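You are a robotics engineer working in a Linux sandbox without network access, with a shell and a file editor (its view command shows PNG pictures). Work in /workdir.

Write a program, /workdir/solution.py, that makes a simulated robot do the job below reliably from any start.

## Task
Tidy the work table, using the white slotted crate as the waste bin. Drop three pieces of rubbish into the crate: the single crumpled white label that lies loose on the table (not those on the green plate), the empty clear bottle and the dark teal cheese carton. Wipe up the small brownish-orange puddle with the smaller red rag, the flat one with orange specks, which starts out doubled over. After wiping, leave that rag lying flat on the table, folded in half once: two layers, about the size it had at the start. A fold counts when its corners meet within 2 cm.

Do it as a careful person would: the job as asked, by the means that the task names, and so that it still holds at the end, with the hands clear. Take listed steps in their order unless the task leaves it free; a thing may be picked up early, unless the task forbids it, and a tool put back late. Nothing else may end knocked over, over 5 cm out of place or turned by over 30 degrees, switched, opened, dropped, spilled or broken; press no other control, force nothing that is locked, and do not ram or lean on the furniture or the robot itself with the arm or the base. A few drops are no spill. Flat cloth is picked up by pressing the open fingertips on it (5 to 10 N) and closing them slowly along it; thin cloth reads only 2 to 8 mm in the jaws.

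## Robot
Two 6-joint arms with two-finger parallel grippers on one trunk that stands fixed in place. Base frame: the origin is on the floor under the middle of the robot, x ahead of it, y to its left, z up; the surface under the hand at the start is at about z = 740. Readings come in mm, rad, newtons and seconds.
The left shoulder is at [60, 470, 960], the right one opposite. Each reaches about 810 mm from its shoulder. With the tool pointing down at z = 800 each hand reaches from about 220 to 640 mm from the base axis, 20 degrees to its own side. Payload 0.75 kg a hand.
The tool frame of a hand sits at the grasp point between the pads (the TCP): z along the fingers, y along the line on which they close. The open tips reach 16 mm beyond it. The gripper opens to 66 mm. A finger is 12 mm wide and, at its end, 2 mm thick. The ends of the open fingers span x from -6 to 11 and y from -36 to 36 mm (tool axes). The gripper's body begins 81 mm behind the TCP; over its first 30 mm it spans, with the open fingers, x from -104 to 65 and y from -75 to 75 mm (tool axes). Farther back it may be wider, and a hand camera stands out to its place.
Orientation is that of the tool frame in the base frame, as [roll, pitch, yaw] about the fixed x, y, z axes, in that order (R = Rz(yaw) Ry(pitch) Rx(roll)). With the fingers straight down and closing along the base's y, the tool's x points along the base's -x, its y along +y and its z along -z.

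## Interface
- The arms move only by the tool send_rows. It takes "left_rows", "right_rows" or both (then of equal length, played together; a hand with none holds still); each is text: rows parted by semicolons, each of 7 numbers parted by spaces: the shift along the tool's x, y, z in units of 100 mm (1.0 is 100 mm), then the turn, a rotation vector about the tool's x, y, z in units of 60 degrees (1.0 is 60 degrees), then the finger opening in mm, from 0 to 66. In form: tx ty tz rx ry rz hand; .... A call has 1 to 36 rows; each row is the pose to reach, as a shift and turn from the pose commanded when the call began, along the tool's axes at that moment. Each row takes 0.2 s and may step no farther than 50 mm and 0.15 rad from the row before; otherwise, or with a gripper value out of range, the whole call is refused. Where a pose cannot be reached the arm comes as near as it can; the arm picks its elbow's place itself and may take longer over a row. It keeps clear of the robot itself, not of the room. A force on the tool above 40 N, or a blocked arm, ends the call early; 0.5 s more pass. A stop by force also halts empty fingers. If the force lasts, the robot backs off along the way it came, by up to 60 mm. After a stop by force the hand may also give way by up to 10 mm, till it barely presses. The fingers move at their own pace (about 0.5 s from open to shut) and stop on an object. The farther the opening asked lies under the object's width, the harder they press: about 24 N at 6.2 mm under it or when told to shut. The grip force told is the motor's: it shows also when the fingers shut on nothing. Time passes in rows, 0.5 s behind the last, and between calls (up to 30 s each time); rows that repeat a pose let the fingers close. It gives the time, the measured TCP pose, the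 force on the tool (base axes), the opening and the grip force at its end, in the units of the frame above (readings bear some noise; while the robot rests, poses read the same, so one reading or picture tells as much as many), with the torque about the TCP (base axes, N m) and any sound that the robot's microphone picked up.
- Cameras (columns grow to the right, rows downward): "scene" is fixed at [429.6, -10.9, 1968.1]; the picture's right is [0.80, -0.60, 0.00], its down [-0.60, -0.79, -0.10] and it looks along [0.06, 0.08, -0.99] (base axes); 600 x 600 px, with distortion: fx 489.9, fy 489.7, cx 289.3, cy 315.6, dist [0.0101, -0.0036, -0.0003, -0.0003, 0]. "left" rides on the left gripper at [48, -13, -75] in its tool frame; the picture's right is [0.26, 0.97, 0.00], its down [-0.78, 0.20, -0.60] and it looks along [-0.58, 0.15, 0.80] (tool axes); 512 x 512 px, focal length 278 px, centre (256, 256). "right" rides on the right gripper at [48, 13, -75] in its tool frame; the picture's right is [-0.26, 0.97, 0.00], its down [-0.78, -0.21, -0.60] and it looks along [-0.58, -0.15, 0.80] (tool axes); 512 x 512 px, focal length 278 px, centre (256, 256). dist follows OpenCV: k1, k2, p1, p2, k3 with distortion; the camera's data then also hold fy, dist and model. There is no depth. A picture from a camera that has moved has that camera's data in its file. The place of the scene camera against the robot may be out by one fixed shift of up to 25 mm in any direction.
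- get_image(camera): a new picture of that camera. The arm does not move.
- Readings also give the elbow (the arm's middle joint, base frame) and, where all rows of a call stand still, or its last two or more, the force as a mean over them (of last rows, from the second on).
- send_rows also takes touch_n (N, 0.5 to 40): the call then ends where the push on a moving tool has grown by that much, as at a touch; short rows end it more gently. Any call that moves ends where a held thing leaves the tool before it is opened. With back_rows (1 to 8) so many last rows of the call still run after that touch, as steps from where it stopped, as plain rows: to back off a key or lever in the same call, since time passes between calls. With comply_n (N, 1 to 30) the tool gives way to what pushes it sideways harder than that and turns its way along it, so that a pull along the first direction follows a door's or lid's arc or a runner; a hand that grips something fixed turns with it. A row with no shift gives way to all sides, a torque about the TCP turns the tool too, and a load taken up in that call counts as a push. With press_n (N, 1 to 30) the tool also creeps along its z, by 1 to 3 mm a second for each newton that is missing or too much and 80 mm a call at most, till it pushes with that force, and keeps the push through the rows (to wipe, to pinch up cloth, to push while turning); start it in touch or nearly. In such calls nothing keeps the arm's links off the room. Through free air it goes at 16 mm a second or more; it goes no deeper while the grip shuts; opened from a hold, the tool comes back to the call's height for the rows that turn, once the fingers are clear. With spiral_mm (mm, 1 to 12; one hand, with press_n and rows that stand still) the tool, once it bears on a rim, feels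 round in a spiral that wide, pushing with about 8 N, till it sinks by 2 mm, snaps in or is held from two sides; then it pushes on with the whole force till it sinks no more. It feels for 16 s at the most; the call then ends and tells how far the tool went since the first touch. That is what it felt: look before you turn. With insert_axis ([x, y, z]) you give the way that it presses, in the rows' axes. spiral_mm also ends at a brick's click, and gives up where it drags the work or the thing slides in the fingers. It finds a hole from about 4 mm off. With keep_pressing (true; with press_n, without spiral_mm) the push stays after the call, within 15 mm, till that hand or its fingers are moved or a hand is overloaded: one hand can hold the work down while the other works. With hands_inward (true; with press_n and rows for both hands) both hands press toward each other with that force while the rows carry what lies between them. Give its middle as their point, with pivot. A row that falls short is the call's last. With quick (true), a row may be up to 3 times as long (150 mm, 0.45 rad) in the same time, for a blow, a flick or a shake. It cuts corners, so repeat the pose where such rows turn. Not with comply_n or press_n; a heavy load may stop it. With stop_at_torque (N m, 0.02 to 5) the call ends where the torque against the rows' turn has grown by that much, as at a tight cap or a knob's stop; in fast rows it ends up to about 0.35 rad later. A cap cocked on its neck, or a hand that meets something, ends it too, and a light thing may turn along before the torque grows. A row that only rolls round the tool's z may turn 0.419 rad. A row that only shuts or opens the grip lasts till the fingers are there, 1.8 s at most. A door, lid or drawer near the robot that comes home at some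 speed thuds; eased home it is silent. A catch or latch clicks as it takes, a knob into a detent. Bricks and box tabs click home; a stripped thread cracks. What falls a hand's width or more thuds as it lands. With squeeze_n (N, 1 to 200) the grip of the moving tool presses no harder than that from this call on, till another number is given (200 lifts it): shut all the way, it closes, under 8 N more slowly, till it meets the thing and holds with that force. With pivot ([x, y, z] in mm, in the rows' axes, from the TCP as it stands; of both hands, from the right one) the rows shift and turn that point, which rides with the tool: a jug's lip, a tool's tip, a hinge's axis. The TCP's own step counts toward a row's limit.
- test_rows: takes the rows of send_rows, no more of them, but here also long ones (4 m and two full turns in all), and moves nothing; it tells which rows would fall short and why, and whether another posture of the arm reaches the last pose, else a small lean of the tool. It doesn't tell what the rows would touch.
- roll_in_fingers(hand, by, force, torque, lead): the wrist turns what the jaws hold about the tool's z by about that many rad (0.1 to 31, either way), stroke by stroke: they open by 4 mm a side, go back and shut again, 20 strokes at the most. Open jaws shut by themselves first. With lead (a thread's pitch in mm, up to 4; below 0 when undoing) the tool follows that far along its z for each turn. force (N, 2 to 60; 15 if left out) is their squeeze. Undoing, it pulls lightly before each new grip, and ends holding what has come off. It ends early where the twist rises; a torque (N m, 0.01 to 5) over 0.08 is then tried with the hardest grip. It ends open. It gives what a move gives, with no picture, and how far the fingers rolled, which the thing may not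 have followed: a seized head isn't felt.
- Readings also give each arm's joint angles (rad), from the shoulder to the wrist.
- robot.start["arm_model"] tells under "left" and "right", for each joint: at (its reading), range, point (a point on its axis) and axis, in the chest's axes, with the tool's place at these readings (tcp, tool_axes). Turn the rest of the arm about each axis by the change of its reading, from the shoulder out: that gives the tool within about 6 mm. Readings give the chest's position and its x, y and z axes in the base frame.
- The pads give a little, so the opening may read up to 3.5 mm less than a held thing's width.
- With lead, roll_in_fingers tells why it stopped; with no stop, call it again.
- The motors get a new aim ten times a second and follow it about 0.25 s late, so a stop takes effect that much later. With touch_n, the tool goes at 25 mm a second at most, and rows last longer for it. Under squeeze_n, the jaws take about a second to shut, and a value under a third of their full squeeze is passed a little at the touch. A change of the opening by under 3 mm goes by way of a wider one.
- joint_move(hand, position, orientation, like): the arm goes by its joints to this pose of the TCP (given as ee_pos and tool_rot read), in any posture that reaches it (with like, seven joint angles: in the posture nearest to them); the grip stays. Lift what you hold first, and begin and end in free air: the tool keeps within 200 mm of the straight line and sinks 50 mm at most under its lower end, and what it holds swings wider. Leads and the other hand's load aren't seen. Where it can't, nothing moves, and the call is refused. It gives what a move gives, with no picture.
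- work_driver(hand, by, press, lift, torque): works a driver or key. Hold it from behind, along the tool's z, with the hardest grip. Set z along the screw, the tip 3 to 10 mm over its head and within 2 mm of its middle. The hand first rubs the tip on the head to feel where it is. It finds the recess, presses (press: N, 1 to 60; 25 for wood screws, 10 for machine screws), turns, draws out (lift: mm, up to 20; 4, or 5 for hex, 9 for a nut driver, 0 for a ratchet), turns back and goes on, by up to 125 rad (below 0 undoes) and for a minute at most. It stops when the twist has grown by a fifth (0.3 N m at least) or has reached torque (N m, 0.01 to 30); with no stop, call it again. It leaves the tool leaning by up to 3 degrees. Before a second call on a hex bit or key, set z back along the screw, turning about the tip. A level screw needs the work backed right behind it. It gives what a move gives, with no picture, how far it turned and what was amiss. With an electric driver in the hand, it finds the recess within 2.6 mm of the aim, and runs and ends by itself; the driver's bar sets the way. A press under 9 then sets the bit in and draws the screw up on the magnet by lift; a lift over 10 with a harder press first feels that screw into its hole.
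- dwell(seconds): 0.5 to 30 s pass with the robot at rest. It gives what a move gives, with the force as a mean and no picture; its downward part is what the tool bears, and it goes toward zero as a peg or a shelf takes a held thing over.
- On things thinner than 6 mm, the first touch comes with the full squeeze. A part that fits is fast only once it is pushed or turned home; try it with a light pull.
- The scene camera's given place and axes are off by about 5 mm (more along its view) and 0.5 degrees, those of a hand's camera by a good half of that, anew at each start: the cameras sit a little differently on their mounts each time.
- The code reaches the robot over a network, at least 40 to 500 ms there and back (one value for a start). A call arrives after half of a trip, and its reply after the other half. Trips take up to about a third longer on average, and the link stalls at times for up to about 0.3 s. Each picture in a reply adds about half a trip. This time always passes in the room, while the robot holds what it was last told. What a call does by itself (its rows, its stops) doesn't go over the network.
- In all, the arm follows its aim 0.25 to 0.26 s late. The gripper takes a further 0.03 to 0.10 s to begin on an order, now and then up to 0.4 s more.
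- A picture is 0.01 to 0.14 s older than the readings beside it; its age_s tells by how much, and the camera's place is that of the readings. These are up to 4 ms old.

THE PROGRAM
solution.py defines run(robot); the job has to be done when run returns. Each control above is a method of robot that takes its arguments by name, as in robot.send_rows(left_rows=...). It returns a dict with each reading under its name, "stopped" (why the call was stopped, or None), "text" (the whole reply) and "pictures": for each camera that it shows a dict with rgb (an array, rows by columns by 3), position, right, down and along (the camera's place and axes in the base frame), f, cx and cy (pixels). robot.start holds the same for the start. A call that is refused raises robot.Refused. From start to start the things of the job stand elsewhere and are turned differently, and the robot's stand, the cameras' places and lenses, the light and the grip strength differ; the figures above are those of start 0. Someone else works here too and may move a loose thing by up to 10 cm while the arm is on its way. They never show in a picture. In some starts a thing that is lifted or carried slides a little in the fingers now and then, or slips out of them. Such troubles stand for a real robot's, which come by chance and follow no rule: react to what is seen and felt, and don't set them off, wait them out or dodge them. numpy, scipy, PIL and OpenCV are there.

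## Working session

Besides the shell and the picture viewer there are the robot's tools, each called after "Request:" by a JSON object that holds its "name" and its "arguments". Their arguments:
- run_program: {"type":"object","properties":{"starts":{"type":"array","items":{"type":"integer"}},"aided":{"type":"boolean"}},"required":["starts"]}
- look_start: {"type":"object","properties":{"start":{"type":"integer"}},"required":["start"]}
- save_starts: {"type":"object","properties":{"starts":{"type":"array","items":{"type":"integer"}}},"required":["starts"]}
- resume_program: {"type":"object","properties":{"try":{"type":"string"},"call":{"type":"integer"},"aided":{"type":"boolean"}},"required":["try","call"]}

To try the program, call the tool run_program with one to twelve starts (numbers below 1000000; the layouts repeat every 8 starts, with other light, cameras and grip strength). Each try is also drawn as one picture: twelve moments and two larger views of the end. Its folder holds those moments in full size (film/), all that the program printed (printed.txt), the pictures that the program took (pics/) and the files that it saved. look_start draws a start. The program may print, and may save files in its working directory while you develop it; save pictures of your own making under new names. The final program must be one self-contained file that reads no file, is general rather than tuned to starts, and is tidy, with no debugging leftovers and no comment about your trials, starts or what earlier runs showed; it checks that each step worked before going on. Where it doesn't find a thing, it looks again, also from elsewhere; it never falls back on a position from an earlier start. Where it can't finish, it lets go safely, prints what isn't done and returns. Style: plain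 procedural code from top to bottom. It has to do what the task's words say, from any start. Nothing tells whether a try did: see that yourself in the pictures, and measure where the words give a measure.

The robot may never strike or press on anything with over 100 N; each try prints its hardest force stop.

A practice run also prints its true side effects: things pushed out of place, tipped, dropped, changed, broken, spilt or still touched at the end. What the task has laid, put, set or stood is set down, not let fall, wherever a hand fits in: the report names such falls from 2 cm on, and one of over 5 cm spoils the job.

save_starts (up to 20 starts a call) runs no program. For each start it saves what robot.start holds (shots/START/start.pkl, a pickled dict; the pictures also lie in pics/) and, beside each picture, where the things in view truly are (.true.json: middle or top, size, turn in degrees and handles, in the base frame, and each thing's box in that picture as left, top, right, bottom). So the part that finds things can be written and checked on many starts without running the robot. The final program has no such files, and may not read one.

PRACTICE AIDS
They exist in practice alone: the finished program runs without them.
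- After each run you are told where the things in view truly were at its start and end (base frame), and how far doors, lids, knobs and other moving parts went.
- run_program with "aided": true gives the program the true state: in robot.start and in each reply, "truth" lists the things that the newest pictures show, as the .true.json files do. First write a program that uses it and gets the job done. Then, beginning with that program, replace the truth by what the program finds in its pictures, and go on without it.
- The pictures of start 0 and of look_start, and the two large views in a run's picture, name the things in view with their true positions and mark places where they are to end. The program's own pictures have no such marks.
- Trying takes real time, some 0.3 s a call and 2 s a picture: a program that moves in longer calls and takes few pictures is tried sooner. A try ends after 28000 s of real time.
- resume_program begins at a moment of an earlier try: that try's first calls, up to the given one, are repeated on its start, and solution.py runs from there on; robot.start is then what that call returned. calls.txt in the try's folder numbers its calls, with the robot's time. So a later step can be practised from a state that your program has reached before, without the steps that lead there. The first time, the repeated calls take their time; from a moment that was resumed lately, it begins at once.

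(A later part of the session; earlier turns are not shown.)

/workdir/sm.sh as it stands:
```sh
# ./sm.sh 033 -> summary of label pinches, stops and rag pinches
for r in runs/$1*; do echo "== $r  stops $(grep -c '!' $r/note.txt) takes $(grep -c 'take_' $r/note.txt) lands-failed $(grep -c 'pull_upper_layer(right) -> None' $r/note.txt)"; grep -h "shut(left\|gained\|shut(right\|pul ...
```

Request:
{"name": "run_program", "arguments": {"starts": [33,34,36,37,43,46,47,48], "aided": true}}

```text
start 33: the program ran to its end; ended at 379 s after 209 calls; force stops 1, the hardest at 40 N; side effects: none; picture: runs/033_start33/film.png
truly, at the start (base frame, mm): crumpled label middle [360.0, 250.0, 742.0], its own corners [[342.0, 270.0, 740.0], [338.0, 233.0, 742.0], [378.0, 230.0, 742.0], [382.0, 266.0, 740.0]], 100% lying open; slotted crate middle [785.0, 295.0, 812.0], turned -91.0 degrees; empty bottle middle [426.0, 203.0, 817.0], turned -29.0 degrees; cheese carton middle [320.0, 150.0, 757.0], turned -90.0 degrees; small rag middle [380.0, 30.0, 742.0], its own corners [[278.0, 26.0, 740.0], [300.0, 30.0, 743.0], [465.0, -14.0, 744.0], [446.0, -42.0, 740.0]], 69% lying open; white work table top [587.0, -34.0, 740.0], turned -90.0 degrees; bottle cap middle [426.0, 203.0, 888.0], turned -29.0 degrees; glue cap middle [461.0, -221.0, 753.0], turned -57.0 degrees; paper label middle [526.0, -125.0, 750.0], its own corners [[505.0, -142.0, 756.0], [510.0, -103.0, 756.0], [548.0, -107.0, 746.0], [543.0, -147.0, 745.0]], 100% lying open; paper label middle [542.0, -92.0, 751.0], its own corners [[557.0, -115.0, 745.0], [565.0, -76.0, 748.0], [528.0, -70.0, 762.0], [518.0, -107.0, 753.0]], 100% lying open; paper label middle [540.0, -102.0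, 751.0], its own corners [[516.0, -91.0, 761.0], [552.0, -76.0, 752.0], [566.0, -113.0, 746.0], [528.0, -127.0, 749.0]], 100% lying open; paper label middle [537.0, -156.0, 748.0], its own corners [[516.0, -138.0, 753.0], [520.0, -178.0, 753.0], [559.0, -174.0, 746.0], [554.0, -134.0, 743.0]], 100% lying open; paper label middle [545.0, -169.0, 748.0], its own corners [[521.0, -154.0, 751.0], [531.0, -193.0, 753.0], [569.0, -183.0, 746.0], [559.0, -144.0, 745.0]], 100% lying open; paper label middle [554.0, -143.0, 745.0], its own corners [[566.0, -169.0, 744.0], [529.0, -155.0, 750.0], [543.0, -118.0, 746.0], [580.0, -132.0, 743.0]], 100% lying open; paper label middle [565.0, -113.0, 745.0], its own corners [[575.0, -139.0, 744.0], [591.0, -102.0, 744.0], [554.0, -87.0, 749.0], [539.0, -124.0, 748.0]], 100% lying open; paper label middle [581.0, -65.0, 750.0], its own corners [[608.0, -57.0, 750.0], [573.0, -39.0, 759.0], [554.0, -73.0, 751.0], [589.0, -91.0, 743.0]], 100% lying open
truly, at the end (base frame, mm): crumpled label middle [743.0, 315.0, 750.0], its own corners [[770.0, 314.0, 745.0], [746.0, 289.0, 755.0], [717.0, 313.0, 745.0], [744.0, 337.0, 756.0]], 100% lying open; slotted crate middle [785.0, 295.0, 812.0], turned -91.0 degrees; empty bottle middle [667.0, 293.0, 769.0], turned 72.0 degrees; cheese carton middle [800.0, 361.0, 762.0], turned -11.0 degrees; small rag middle [324.0, -179.0, 743.0], its own corners [[226.0, -187.0, 740.0], [238.0, -180.0, 743.0], [395.0, -240.0, 744.0], [397.0, -238.0, 740.0]], 61% lying open; white work table top [587.0, -34.0, 740.0], turned -90.0 degrees; large rag middle [320.0, -470.0, 751.0], its own corners [[279.0, -373.0, 740.0], [336.0, -566.0, 740.0], [389.0, -546.0, 740.0], [337.0, -371.0, 740.0]], 43%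 lying open; paper strip middle [551.0, -381.0, 740.0], its own corners [[562.0, -374.0, 741.0], [522.0, -384.0, 740.0], [524.0, -391.0, 740.0], [578.0, -381.0, 741.0]], 100% lying open; glue cap middle [461.0, -221.0, 753.0], turned -57.0 degrees
TRUE [11. -8. -2.  2.] = [14.  5.] top 756 open 0.61 calls 210 cpu 37

start 34: the program ran to its end; ended at 422 s after 254 calls; force stops 1, the hardest at 49 N; side effects: none; picture: runs/033_start34/film.png
truly, at the start (base frame, mm): crumpled label middle [360.0, 250.0, 742.0], its own corners [[342.0, 270.0, 740.0], [338.0, 234.0, 742.0], [378.0, 230.0, 742.0], [382.0, 266.0, 740.0]], 100% lying open; slotted crate middle [751.0, 270.0, 812.0], turned 91.0 degrees; empty bottle middle [428.0, 197.0, 817.0], turned -171.0 degrees; cheese carton middle [320.0, 150.0, 757.0], turned -90.0 degrees; small rag middle [380.0, 30.0, 742.0], its own corners [[278.0, 26.0, 740.0], [300.0, 30.0, 743.0], [465.0, -14.0, 744.0], [446.0, -42.0, 740.0]], 69% lying open; white work table top [588.0, -33.0, 740.0], turned -90.0 degrees; bottle cap middle [428.0, 197.0, 888.0], turned -171.0 degrees; glue cap middle [461.0, -221.0, 753.0], turned -56.0 degrees; paper label middle [526.0, -125.0, 750.0], its own corners [[505.0, -142.0, 756.0], [510.0, -102.0, 756.0], [548.0, -107.0, 746.0], [543.0, -147.0, 745.0]], 100% lying open; paper label middle [542.0, -91.0, 751.0], its own corners [[557.0, -115.0, 745.0], [565.0, -76.0, 748.0], [528.0, -69.0, 762.0], [518.0, -107.0, 753.0]], 100% lying open; paper label middle [540.0, -101.0, 751.0], its own corners [[516.0, -91.0, 761.0], [552.0, -76.0, 752.0], [566.0, -112.0, 746.0], [528.0, -127.0, 749.0]], 100% lying open; paper label middle [537.0, -156.0, 748.0],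 its own corners [[516.0, -138.0, 753.0], [520.0, -178.0, 753.0], [559.0, -173.0, 746.0], [554.0, -134.0, 743.0]], 100% lying open; paper label middle [545.0, -168.0, 748.0], its own corners [[521.0, -154.0, 751.0], [531.0, -192.0, 753.0], [569.0, -183.0, 746.0], [559.0, -144.0, 745.0]], 100% lying open; paper label middle [554.0, -143.0, 745.0], its own corners [[566.0, -169.0, 744.0], [529.0, -155.0, 750.0], [543.0, -117.0, 746.0], [580.0, -132.0, 743.0]], 100% lying open; paper label middle [565.0, -113.0, 745.0], its own corners [[575.0, -139.0, 744.0], [591.0, -102.0, 744.0], [554.0, -87.0, 749.0], [539.0, -124.0, 748.0]], 100% lying open; paper label middle [567.0, -119.0, 746.0], its own corners [[545.0, -137.0, 746.0], [585.0, -141.0, 744.0], [589.0, -101.0, 745.0], [549.0, -98.0, 749.0]], 100% lying open
truly, at the end (base frame, mm): crumpled label middle [705.0, 212.0, 749.0], its own corners [[732.0, 215.0, 749.0], [706.0, 230.0, 745.0], [680.0, 212.0, 757.0], [704.0, 187.0, 746.0]], 92% lying open; slotted crate middle [751.0, 270.0, 812.0], turned 91.0 degrees; empty bottle middle [626.0, 308.0, 822.0], turned 178.0 degrees; cheese carton middle [625.0, 197.0, 762.0], turned -33.0 degrees; small rag middle [318.0, -173.0, 743.0], its own corners [[220.0, -173.0, 740.0], [231.0, -170.0, 743.0], [388.0, -238.0, 745.0], [389.0, -234.0, 740.0]], 59% lying open; white work table top [588.0, -33.0, 740.0], turned -90.0 degrees; large rag middle [320.0, -470.0, 751.0], its own corners [[279.0, -373.0, 740.0], [336.0, -566.0, 740.0], [389.0, -545.0, 740.0], [337.0, -370.0, 740.0]], 43% lying open; paper strip middle [551.0, -381.0, 740.0], its own corners [[562.0, -374.0, 741.0], [522.0, -384.0, 740.0], [524.0, -390.0, 740.0], [578.0, -381.0, 741.0]], 100% lying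 open; bottle cap middle [626.0, 308.0, 893.0], turned 178.0 degrees; glue cap middle [461.0, -221.0, 753.0], turned -56.0 degrees
TRUE [10. -5. -0.  4.] = [12.  6.] top 758 open 0.59 calls 255 cpu 39

start 36: the program ran to its end; ended at 332 s after 196 calls; force stops 0; side effects: none; picture: runs/033_start36/film.png
truly, at the start (base frame, mm): crumpled label middle [360.0, 350.0, 742.0], its own corners [[342.0, 370.0, 740.0], [338.0, 334.0, 742.0], [378.0, 330.0, 742.0], [382.0, 366.0, 740.0]], 100% lying open; slotted crate middle [716.0, 372.0, 812.0], turned -90.0 degrees; empty bottle middle [411.0, 251.0, 817.0], turned 167.0 degrees; cheese carton middle [320.0, 250.0, 757.0], turned -90.0 degrees; small rag middle [380.0, 130.0, 742.0], its own corners [[278.0, 126.0, 740.0], [300.0, 130.0, 743.0], [465.0, 86.0, 744.0], [446.0, 58.0, 740.0]], 69% lying open; white work table top [588.0, 67.0, 740.0], turned -90.0 degrees; bottle cap middle [411.0, 251.0, 888.0], turned 167.0 degrees; large rag middle [320.0, -370.0, 751.0], its own corners [[279.0, -273.0, 740.0], [336.0, -466.0, 740.0], [389.0, -445.0, 740.0], [337.0, -270.0, 740.0]], 43% lying open; paper strip middle [551.0, -281.0, 740.0], its own corners [[562.0, -274.0, 741.0], [522.0, -284.0, 740.0], [524.0, -290.0, 740.0], [578.0, -281.0, 741.0]], 100% lying open; label sheet middle [701.0, -394.0, 741.0], its own corners [[560.0, -267.0, 740.0], [530.0, -475.0, 740.0], [840.0, -520.0, 746.0], [870.0, -313.0, 751.0]], 100% lying open; paper strip middle [706.0, -343.0, 741.0], its own corners [[593.0, -338.0, 741.0], [593.0, -341.0, 741.0], [815.0, -360.0, 744.0], [767.0, -340.0, 741.0]], 100% lying open
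truly, at the end (base frame, mm): crumpled label middle [864.0, 255.0, 750.0], its own corners [[862.0, 233.0, 745.0], [880.0, 255.0, 746.0], [878.0, 258.0, 758.0], [852.0, 269.0, 745.0]], 53% lying open; slotted crate middle [715.0, 371.0, 812.0], turned -90.0 degrees; empty bottle middle [633.0, 443.0, 822.0], turned -163.0 degrees; cheese carton middle [782.0, 358.0, 762.0], turned -14.0 degrees; small rag middle [323.0, -81.0, 744.0], its own corners [[227.0, -93.0, 744.0], [238.0, -86.0, 743.0], [401.0, -134.0, 744.0], [391.0, -142.0, 740.0]], 59% lying open; white work table top [588.0, 67.0, 740.0], turned -90.0 degrees; large rag middle [320.0, -370.0, 751.0], its own corners [[279.0, -273.0, 740.0], [336.0, -466.0, 740.0], [389.0, -445.0, 740.0], [337.0, -270.0, 740.0]], 43% lying open; bottle cap middle [633.0, 443.0, 893.0], turned -163.0 degrees
Not done: binning the label: there is no room to take the label
TRUE [10. -8.  9. -9.] = [13. 13.] top 759 open 0.59 calls 197 cpu 37

start 37: the program ran to its end; ended at 268 s after 158 calls; force stops 0; side effects: none; picture: runs/033_start37/film.png
truly, at the start (base frame, mm): crumpled label middle [360.0, 200.0, 742.0], its own corners [[342.0, 220.0, 740.0], [338.0, 183.0, 742.0], [378.0, 180.0, 742.0], [382.0, 216.0, 740.0]], 100% lying open; slotted crate middle [708.0, 359.0, 812.0], turned -61.0 degrees; empty bottle middle [521.0, 8.0, 817.0], turned 78.0 degrees; cheese carton middle [320.0, 100.0, 757.0], turned -90.0 degrees; small rag middle [380.0, -20.0, 742.0], its own corners [[278.0, -24.0, 740.0], [300.0, -20.0, 743.0], [465.0, -64.0, 744.0], [446.0, -92.0, 740.0]], 69% lying open; white work table top [587.0, -84.0, 740.0], turned -90.0 degrees; bottle cap middle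 [521.0, 8.0, 888.0], turned 78.0 degrees; glue cap middle [461.0, -271.0, 753.0], turned -57.0 degrees; paper label middle [526.0, -175.0, 750.0], its own corners [[505.0, -192.0, 756.0], [510.0, -153.0, 756.0], [548.0, -157.0, 746.0], [543.0, -197.0, 745.0]], 100% lying open; paper label middle [542.0, -142.0, 751.0], its own corners [[557.0, -165.0, 745.0], [565.0, -126.0, 748.0], [528.0, -120.0, 762.0], [518.0, -157.0, 753.0]], 100% lying open; paper label middle [540.0, -152.0, 751.0], its own corners [[516.0, -141.0, 761.0], [552.0, -126.0, 752.0], [566.0, -163.0, 746.0], [528.0, -177.0, 749.0]], 100% lying open; paper label middle [537.0, -206.0, 748.0], its own corners [[516.0, -188.0, 753.0], [520.0, -228.0, 753.0], [559.0, -224.0, 746.0], [554.0, -184.0, 743.0]], 100% lying open; paper label middle [545.0, -219.0, 748.0], its own corners [[521.0, -204.0, 751.0], [531.0, -243.0, 753.0], [569.0, -233.0, 746.0], [559.0, -194.0, 745.0]], 100% lying open; paper label middle [554.0, -193.0, 745.0], its own corners [[566.0, -219.0, 744.0], [529.0, -205.0, 750.0], [543.0, -168.0, 746.0], [580.0, -182.0, 743.0]], 100% lying open; paper label middle [565.0, -163.0, 745.0], its own corners [[575.0, -189.0, 744.0], [591.0, -152.0, 744.0], [554.0, -137.0, 749.0], [539.0, -174.0, 748.0]], 100% lying open; paper label middle [567.0, -169.0, 746.0], its own corners [[545.0, -187.0, 746.0], [585.0, -191.0, 744.0], [589.0, -151.0, 745.0], [549.0, -148.0, 749.0]], 100% lying open
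truly, at the end (base frame, mm): crumpled label middle [630.0, 336.0, 749.0], its own corners [[612.0, 339.0, 750.0], [640.0, 328.0, 745.0], [647.0, 334.0, 749.0], [613.0, 347.0, 753.0]], 48% lying open; slotted crate middle [710.0, 365.0, 812.0], turned -61.0 degrees; empty bottle middle [729.0, 380.0, 822.0], turned 115.0 degrees; cheese carton middle [624.0, 281.0, 762.0], turned -18.0 degrees; small rag middle [330.0, -222.0, 743.0], its own corners [[232.0, -220.0, 740.0], [245.0, -221.0, 742.0], [403.0, -284.0, 744.0], [396.0, -288.0, 740.0]], 60% lying open; white work table top [587.0, -84.0, 740.0], turned -90.0 degrees; large rag middle [320.0, -520.0, 751.0], its own corners [[279.0, -423.0, 740.0], [336.0, -616.0, 740.0], [389.0, -596.0, 740.0], [337.0, -421.0, 740.0]], 43% lying open; paper strip middle [551.0, -431.0, 740.0], its own corners [[562.0, -424.0, 741.0], [522.0, -434.0, 740.0], [524.0, -441.0, 740.0], [578.0, -431.0, 741.0]], 100% lying open; glue cap middle [461.0, -271.0, 753.0], turned -57.0 degrees
TRUE [13. -2.  6. -5.] = [13.  9.] top 758 open 0.6 calls 159 cpu 35

start 43: the program ran to its end; ended at 356 s after 209 calls; force stops 0; side effects: none; picture: runs/033_start43/film.png
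truly, at the start (base frame, mm): crumpled label middle [360.0, 200.0, 742.0], its own corners [[342.0, 220.0, 740.0], [338.0, 183.0, 742.0], [378.0, 180.0, 742.0], [382.0, 216.0, 740.0]], 100% lying open; slotted crate middle [751.0, 328.0, 812.0], turned -99.0 degrees; empty bottle middle [443.0, 228.0, 817.0], turned -32.0 degrees; cheese carton middle [320.0, 100.0, 757.0], turned -90.0 degrees; small rag middle [380.0, -20.0, 742.0], its own corners [[278.0, -24.0, 740.0], [300.0, -20.0, 743.0], [465.0, -64.0, 744.0], [446.0, -92.0, 740.0]], 69% lying open; white work table top [587.0, -84.0, 740.0], turned -90.0 degrees; bottle cap middle [443.0, 228.0, 888.0], turned -32.0 degrees; paper label middle [526.0, -175.0, 750.0], its own corners [[505.0, -192.0, 756.0], [510.0, -153.0, 756.0], [548.0, -157.0, 746.0], [543.0, -197.0, 745.0]], 100% lying open; paper label middle [542.0, -142.0, 751.0], its own corners [[557.0, -165.0, 745.0], [565.0, -126.0, 748.0], [528.0, -120.0, 762.0], [518.0, -157.0, 753.0]], 100% lying open; paper label middle [540.0, -152.0, 751.0], its own corners [[516.0, -141.0, 761.0], [552.0, -126.0, 752.0], [566.0, -163.0, 746.0], [528.0, -177.0, 749.0]], 100% lying open; glue cap middle [461.0, -271.0, 753.0], turned -57.0 degrees; paper label middle [537.0, -206.0, 748.0], its own corners [[516.0, -188.0, 753.0], [520.0, -228.0, 753.0], [559.0, -224.0, 746.0], [554.0, -184.0, 743.0]], 100% lying open; paper label middle [581.0, -115.0, 750.0], its own corners [[608.0, -107.0, 750.0], [573.0, -89.0, 759.0], [554.0, -123.0, 751.0], [589.0, -141.0, 743.0]], 100% lying open; paper label middle [554.0, -193.0, 745.0], its own corners [[566.0, -219.0, 744.0], [529.0, -205.0, 750.0], [543.0, -168.0, 746.0], [580.0, -182.0, 743.0]], 100% lying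 open; paper label middle [545.0, -219.0, 748.0], its own corners [[521.0, -204.0, 751.0], [531.0, -243.0, 753.0], [569.0, -233.0, 746.0], [559.0, -194.0, 745.0]], 100% lying open; paper label middle [567.0, -169.0, 746.0], its own corners [[545.0, -187.0, 746.0], [585.0, -191.0, 744.0], [589.0, -151.0, 745.0], [549.0, -148.0, 749.0]], 100% lying open
truly, at the end (base frame, mm): crumpled label middle [683.0, 360.0, 753.0], its own corners [[671.0, 359.0, 757.0], [698.0, 357.0, 751.0], [689.0, 361.0, 746.0], [671.0, 356.0, 762.0]], 21% lying open; slotted crate middle [751.0, 331.0, 812.0], turned -100.0 degrees; empty bottle middle [641.0, 289.0, 822.0], turned -16.0 degrees; cheese carton middle [805.0, 231.0, 762.0], turned -15.0 degrees; small rag middle [329.0, -230.0, 743.0], its own corners [[234.0, -230.0, 742.0], [242.0, -229.0, 743.0], [397.0, -298.0, 744.0], [397.0, -291.0, 740.0]], 57% lying open; white work table top [587.0, -84.0, 740.0], turned -90.0 degrees; large rag middle [320.0, -520.0, 751.0], its own corners [[279.0, -423.0, 740.0], [336.0, -616.0, 740.0], [389.0, -596.0, 740.0], [337.0, -421.0, 740.0]], 43% lying open; paper strip middle [551.0, -431.0, 740.0], its own corners [[562.0, -424.0, 741.0], [522.0, -434.0, 740.0], [524.0, -441.0, 740.0], [578.0, -431.0, 741.0]], 100% lying open; glue cap middle [461.0, -271.0, 753.0], turned -57.0 degrees; bottle cap middle [641.0, 289.0, 893.0], turned -16.0 degrees
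TRUE [ 8. -2.  1.  7.] = [8. 8.] top 754 open 0.57 calls 210 cpu 34

start 46: the program ran to its end; ended at 435 s after 251 calls; force stops 0; side effects: none; picture: runs/033_start46/film.png
truly, at the start (base frame, mm): crumpled label middle [360.0, 250.0, 742.0], its own corners [[342.0, 270.0, 740.0], [338.0, 233.0, 742.0], [378.0, 230.0, 742.0], [382.0, 266.0, 740.0]], 100% lying open; slotted crate middle [762.0, 375.0, 812.0], turned 119.0 degrees; empty bottle middle [436.0, 212.0, 817.0], turned 24.0 degrees; cheese carton middle [320.0, 150.0, 757.0], turned -90.0 degrees; small rag middle [380.0, 30.0, 742.0], its own corners [[278.0, 26.0, 740.0], [300.0, 30.0, 743.0], [465.0, -14.0, 744.0], [446.0, -42.0, 740.0]], 69% lying open; white work table top [587.0, -34.0, 740.0], turned -90.0 degrees; bottle cap middle [436.0, 212.0, 888.0], turned 24.0 degrees; glue cap middle [461.0, -221.0, 753.0], turned -57.0 degrees; paper label middle [526.0, -125.0, 750.0], its own corners [[505.0, -142.0, 756.0], [510.0, -103.0, 756.0], [548.0, -107.0, 746.0], [543.0, -147.0, 745.0]], 100% lying open; paper label middle [542.0, -92.0, 751.0], its own corners [[557.0, -115.0, 745.0], [565.0, -76.0, 748.0], [528.0, -70.0, 762.0], [518.0, -107.0, 753.0]], 100% lying open; paper label middle [540.0, -102.0, 751.0], its own corners [[516.0, -91.0, 761.0], [552.0, -76.0, 752.0], [566.0, -113.0, 746.0], [528.0, -127.0, 749.0]], 100% lying open; paper label middle [537.0, -156.0, 748.0], its own corners [[516.0, -138.0, 753.0], [520.0, -178.0, 753.0], [559.0, -174.0, 746.0], [554.0, -134.0, 743.0]], 100% lying open; paper label middle [545.0, -169.0, 748.0], its own corners [[521.0, -154.0, 751.0], [531.0, -193.0, 753.0], [569.0, -183.0, 746.0], [559.0, -144.0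, 745.0]], 100% lying open; paper label middle [554.0, -143.0, 745.0], its own corners [[566.0, -169.0, 744.0], [529.0, -155.0, 750.0], [543.0, -118.0, 746.0], [580.0, -132.0, 743.0]], 100% lying open; paper label middle [565.0, -113.0, 745.0], its own corners [[575.0, -139.0, 744.0], [591.0, -102.0, 744.0], [554.0, -87.0, 749.0], [539.0, -124.0, 748.0]], 100% lying open; paper label middle [567.0, -119.0, 746.0], its own corners [[545.0, -137.0, 746.0], [585.0, -141.0, 744.0], [589.0, -101.0, 745.0], [549.0, -98.0, 749.0]], 100% lying open
truly, at the end (base frame, mm): crumpled label middle [749.0, 308.0, 751.0], its own corners [[761.0, 295.0, 761.0], [755.0, 319.0, 750.0], [742.0, 303.0, 752.0], [753.0, 312.0, 746.0]], 34% lying open; slotted crate middle [762.0, 375.0, 812.0], turned 119.0 degrees; empty bottle middle [651.0, 350.0, 822.0], turned 47.0 degrees; cheese carton middle [831.0, 453.0, 762.0], turned 5.0 degrees; small rag middle [326.0, -191.0, 743.0], its own corners [[228.0, -201.0, 740.0], [243.0, -201.0, 744.0], [407.0, -242.0, 744.0], [396.0, -252.0, 740.0]], 60% lying open; white work table top [587.0, -34.0, 740.0], turned -90.0 degrees; large rag middle [320.0, -470.0, 751.0], its own corners [[279.0, -373.0, 740.0], [336.0, -566.0, 740.0], [389.0, -546.0, 740.0], [337.0, -371.0, 740.0]], 43% lying open; paper strip middle [551.0, -381.0, 740.0], its own corners [[562.0, -374.0, 741.0], [522.0, -384.0, 740.0], [524.0, -391.0, 740.0], [578.0, -381.0, 741.0]], 100% lying open; bottle cap middle [651.0, 350.0, 893.0], turned 47.0 degrees; glue cap middle [461.0, -221.0, 753.0], turned -57.0 degrees
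TRUE [ 15.  -2.  10. -11.] = [16. 15.] top 755 open 0.6 calls 252 cpu 40

start 47: the program ran to its end; ended at 336 s after 210 calls; force stops 1, the hardest at 40 N; side effects: none; picture: runs/033_start47/film.png
truly, at the start (base frame, mm): crumpled label middle [360.0, 200.0, 742.0], its own corners [[342.0, 220.0, 740.0], [338.0, 183.0, 742.0], [378.0, 180.0, 742.0], [382.0, 216.0, 740.0]], 100% lying open; slotted crate middle [760.0, 337.0, 812.0], turned -150.0 degrees; empty bottle middle [445.0, 132.0, 817.0], turned 116.0 degrees; cheese carton middle [320.0, 100.0, 757.0], turned -90.0 degrees; small rag middle [380.0, -20.0, 742.0], its own corners [[278.0, -24.0, 740.0], [300.0, -20.0, 743.0], [465.0, -64.0, 744.0], [446.0, -92.0, 740.0]], 69% lying open; white work table top [587.0, -84.0, 740.0], turned -90.0 degrees; bottle cap middle [445.0, 132.0, 888.0], turned 116.0 degrees; glue cap middle [461.0, -271.0, 753.0], turned -57.0 degrees; paper label middle [526.0, -175.0, 750.0], its own corners [[505.0, -192.0, 756.0], [510.0, -153.0, 756.0], [548.0, -157.0, 746.0], [543.0, -197.0, 745.0]], 100% lying open; paper label middle [542.0, -142.0, 751.0], its own corners [[557.0, -165.0, 745.0], [565.0, -126.0, 748.0], [528.0, -120.0, 762.0], [518.0, -157.0, 753.0]], 100% lying open; paper label middle [540.0, -152.0, 751.0], its own corners [[516.0, -141.0, 761.0], [552.0, -126.0, 752.0], [566.0, -163.0, 746.0], [528.0, -177.0, 749.0]], 100% lying open; paper label middle [537.0, -206.0, 748.0], its own corners [[516.0, -188.0, 753.0], [520.0, -228.0, 753.0], [559.0, -224.0, 746.0], [554.0, -184.0, 743.0]], 100% lying open; paper label middle [545.0, -219.0, 748.0], its own corners [[521.0, -204.0, 751.0], [531.0, -243.0, 753.0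], [569.0, -233.0, 746.0], [559.0, -194.0, 745.0]], 100% lying open; paper label middle [554.0, -193.0, 745.0], its own corners [[566.0, -219.0, 744.0], [529.0, -205.0, 750.0], [543.0, -168.0, 746.0], [580.0, -182.0, 743.0]], 100% lying open; paper label middle [565.0, -163.0, 745.0], its own corners [[575.0, -189.0, 744.0], [591.0, -152.0, 744.0], [554.0, -137.0, 749.0], [539.0, -174.0, 748.0]], 100% lying open; paper label middle [581.0, -115.0, 750.0], its own corners [[608.0, -107.0, 750.0], [573.0, -89.0, 759.0], [554.0, -123.0, 751.0], [589.0, -141.0, 743.0]], 100% lying open
truly, at the end (base frame, mm): crumpled label middle [788.0, 394.0, 748.0], its own corners [[812.0, 407.0, 745.0], [773.0, 415.0, 745.0], [768.0, 389.0, 757.0], [797.0, 371.0, 751.0]], 89% lying open; slotted crate middle [761.0, 339.0, 812.0], turned -150.0 degrees; empty bottle middle [714.0, 319.0, 769.0], turned -99.0 degrees; cheese carton middle [796.0, 422.0, 763.0], turned 1.0 degrees; small rag middle [334.0, -231.0, 743.0], its own corners [[235.0, -225.0, 740.0], [249.0, -232.0, 743.0], [409.0, -293.0, 744.0], [399.0, -296.0, 740.0]], 59% lying open; white work table top [587.0, -84.0, 740.0], turned -90.0 degrees; large rag middle [320.0, -520.0, 751.0], its own corners [[279.0, -423.0, 740.0], [336.0, -616.0, 740.0], [389.0, -596.0, 740.0], [337.0, -421.0, 740.0]], 43% lying open; paper strip middle [551.0, -431.0, 740.0], its own corners [[562.0, -424.0, 741.0], [522.0, -434.0, 740.0], [524.0, -441.0, 740.0], [578.0, -431.0, 741.0]], 100% lying open; glue cap middle [461.0, -271.0, 753.0], turned -57.0 degrees
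Not done: binning the bottle: the bottle is neither on the table nor to be seen in the crate
TRUE [15.  4.  9. -5.] = [16. 11.] top 755 open 0.59 calls 211 cpu 37

start 48: the program ran to its end; ended at 550 s after 294 calls; force stops 9, the hardest at 47 N; side effects: spoilt label on the floor; picture: runs/033_start48/film.png
truly, at the start (base frame, mm): crumpled label middle [360.0, 200.0, 742.0], its own corners [[342.0, 220.0, 740.0], [338.0, 183.0, 742.0], [378.0, 180.0, 742.0], [382.0, 216.0, 740.0]], 100% lying open; slotted crate middle [785.0, 331.0, 812.0], turned -6.0 degrees; empty bottle middle [432.0, 248.0, 817.0], turned -44.0 degrees; cheese carton middle [320.0, 100.0, 757.0], turned -90.0 degrees; small rag middle [380.0, -20.0, 742.0], its own corners [[278.0, -24.0, 740.0], [300.0, -20.0, 743.0], [465.0, -64.0, 744.0], [446.0, -92.0, 740.0]], 69% lying open; white work table top [587.0, -84.0, 740.0], turned -90.0 degrees; bottle cap middle [432.0, 248.0, 888.0], turned -44.0 degrees; paper label middle [542.0, -142.0, 751.0], its own corners [[557.0, -165.0, 745.0], [565.0, -126.0, 748.0], [528.0, -120.0, 762.0], [518.0, -157.0, 753.0]], 100% lying open; paper label middle [526.0, -175.0, 750.0], its own corners [[505.0, -192.0, 756.0], [510.0, -153.0, 756.0], [548.0, -157.0, 746.0], [543.0, -197.0, 745.0]], 100% lying open; paper label middle [540.0, -152.0, 751.0], its own corners [[516.0, -141.0, 761.0], [552.0, -126.0, 752.0], [566.0, -163.0, 746.0], [528.0, -177.0, 749.0]], 100% lying open; glue cap middle [461.0, -271.0, 753.0], turned -57.0 degrees; bottle cap middle [690.0, -64.0, 888.0], turned -94.0 degrees; paper label middle [581.0, -115.0, 750.0], its own corners [[608.0, -107.0, 750.0], [573.0, -89.0, 759.0],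 [554.0, -123.0, 751.0], [589.0, -141.0, 743.0]], 100% lying open; paper label middle [537.0, -206.0, 748.0], its own corners [[516.0, -188.0, 753.0], [520.0, -228.0, 753.0], [559.0, -224.0, 746.0], [554.0, -184.0, 743.0]], 100% lying open; paper label middle [565.0, -163.0, 745.0], its own corners [[575.0, -189.0, 744.0], [591.0, -152.0, 744.0], [554.0, -137.0, 749.0], [539.0, -174.0, 748.0]], 100% lying open; paper label middle [585.0, -125.0, 749.0], its own corners [[605.0, -106.0, 751.0], [604.0, -145.0, 744.0], [564.0, -144.0, 746.0], [566.0, -105.0, 754.0]], 100% lying open
truly, at the end (base frame, mm): slotted crate middle [783.0, 331.0, 812.0], turned -7.0 degrees; empty bottle middle [739.0, 364.0, 769.0], turned -94.0 degrees; cheese carton middle [784.0, 197.0, 762.0], turned -19.0 degrees; small rag middle [332.0, -225.0, 743.0], its own corners [[234.0, -223.0, 740.0], [246.0, -225.0, 743.0], [401.0, -291.0, 744.0], [400.0, -287.0, 740.0]], 58% lying open; white work table top [587.0, -84.0, 740.0], turned -90.0 degrees; large rag middle [320.0, -520.0, 751.0], its own corners [[279.0, -423.0, 740.0], [336.0, -616.0, 740.0], [389.0, -596.0, 740.0], [337.0, -421.0, 740.0]], 43% lying open; paper strip middle [551.0, -431.0, 740.0], its own corners [[562.0, -424.0, 741.0], [522.0, -434.0, 740.0], [524.0, -441.0, 740.0], [578.0, -431.0, 741.0]], 100% lying open; glue cap middle [461.0, -271.0, 753.0], turned -57.0 degrees
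TRUE [12. -0.  2.  4.] = [13.  6.] top 754 open 0.58 calls 295 cpu 37
```

```bash
cd /workdir && ./sm.sh 033
```

```text
== runs/033_start33  stops 1 takes 3 lands-failed 0
 w 0.0 g 32.6|  True |  True |  True | w 1.9 g 0.5| L 0  [31. 29.] top 752 |  seen [30. 32.]
 w 0.5 g 28.5| L 1  [14.  5.] top 756 |  seen [16.  2.]
== runs/033_start34  stops 1 takes 3 lands-failed 1
 w 1.3 g 29.8|  True |  True |  True | w 1.8 g 0.0| L 0  [20. 33.] top 751 |  seen [21. 36.]
 L None  [20. 33.] top 751 |  seen [20. 37.]
 w 1.3 g 24.8| L 1  [11. 14.] top 767 |  seen [12. 17.]
 w 1.3 g 33.0| L 1  [12.  6.] top 758 |  seen [11.  3.]
== runs/033_start36  stops 1 takes 3 lands-failed 0
 w 0.0 g 31.2|  True |  True |  True | w 1.2 g 32.8| L 1  [13. 13.] top 759 |  seen [13. 11.]
== runs/033_start37  stops 0 takes 3 lands-failed 0
 w 1.6 g 11.7|  True |  True |  True | w 1.1 g 33.3| L 1  [13.  9.] top 758 |  seen [13.  6.]
== runs/033_start43  stops 0 takes 3 lands-failed 0
 w 1.5 g 27.1|  True |  True |  True | w 1.4 g 0.1| L 0  [20. 34.] top 753 |  seen [20. 37.]
 w 1.3 g 26.7| L 1  [8. 8.] top 754 |  seen [9. 6.]
== runs/033_start46  stops 0 takes 3 lands-failed 0
 w 1.4 g 28.5|  True |  True |  True | w 0.0 g 11.9| L 0  [21. 36.] top 753 |  seen [19. 36.]
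 w 1.4 g 0.0| L 0  [21. 36.] top 755 |  seen [20. 35.]
 w 1.2 g 0.0| L 0  [20. 25.] top 754 |  seen [19. 23.]
 w 1.2 g 31.8| L 1  [25. 15.] top 755 |  seen [22. 16.]
 w 1.2 g 33.1| L 1  [16. 15.] top 755 |  seen [15. 14.]
== runs/033_start47  stops 12 takes 3 lands-failed 0
 w 1.2 g 16.2|  True |  True | w 1.2 g 33.0| L 1  [16. 11.] top 755 |  seen [13. 13.]
== runs/033_start48  stops 9 takes 12 lands-failed 0
 w 0.0 g 20.8|  True |  True |  True | w 1.4 g 25.8| L 1  [13.  6.] top 754 |  seen [11.  2.]
```

```bash
cd /workdir && ls && wc -l p_*.py dbg.py
```

```text
ba.pkl
ba.py
ba2.pkl
ba2.py
cache.pkl
cal.py
cal_cache.pkl
dbg.py
ed.py
fp.py
ft.py
ft2.py
info.py
kin.py
last.sh
lg.py
ll.py
lt.py
mk.sh
mkcache.py
mkres.py
mont.py
off.py
old2_p_rag.py
old_p_rag.py
p_job.py
p_motion.py
p_rag.py
p_things.py
p_vision.py
pics
pnp.py
pv.py
pv2.py
pv3.py
rag_cache.pkl
rag_cache3.pkl
runs
rv.py
shots
sm.sh
solution.py
start0
t1.py
t2.py
t3.py
t4.py
t5.py
t6.py
t7.py
t8.py
t9.py
tc.py
tc2.py
tc3.py
tm.py
tm2.py
tm3.py
ts.py
ts2.py
tv.py
tv2.py
v
vis.py
x.py
x_lab.py
x_rag.py
x_recover.py
x_stall.py
xlib.py
  435 p_job.py
  259 p_motion.py
  257 p_rag.py
  157 p_things.py
  272 p_vision.py
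   46 dbg.py
 1426 total
```

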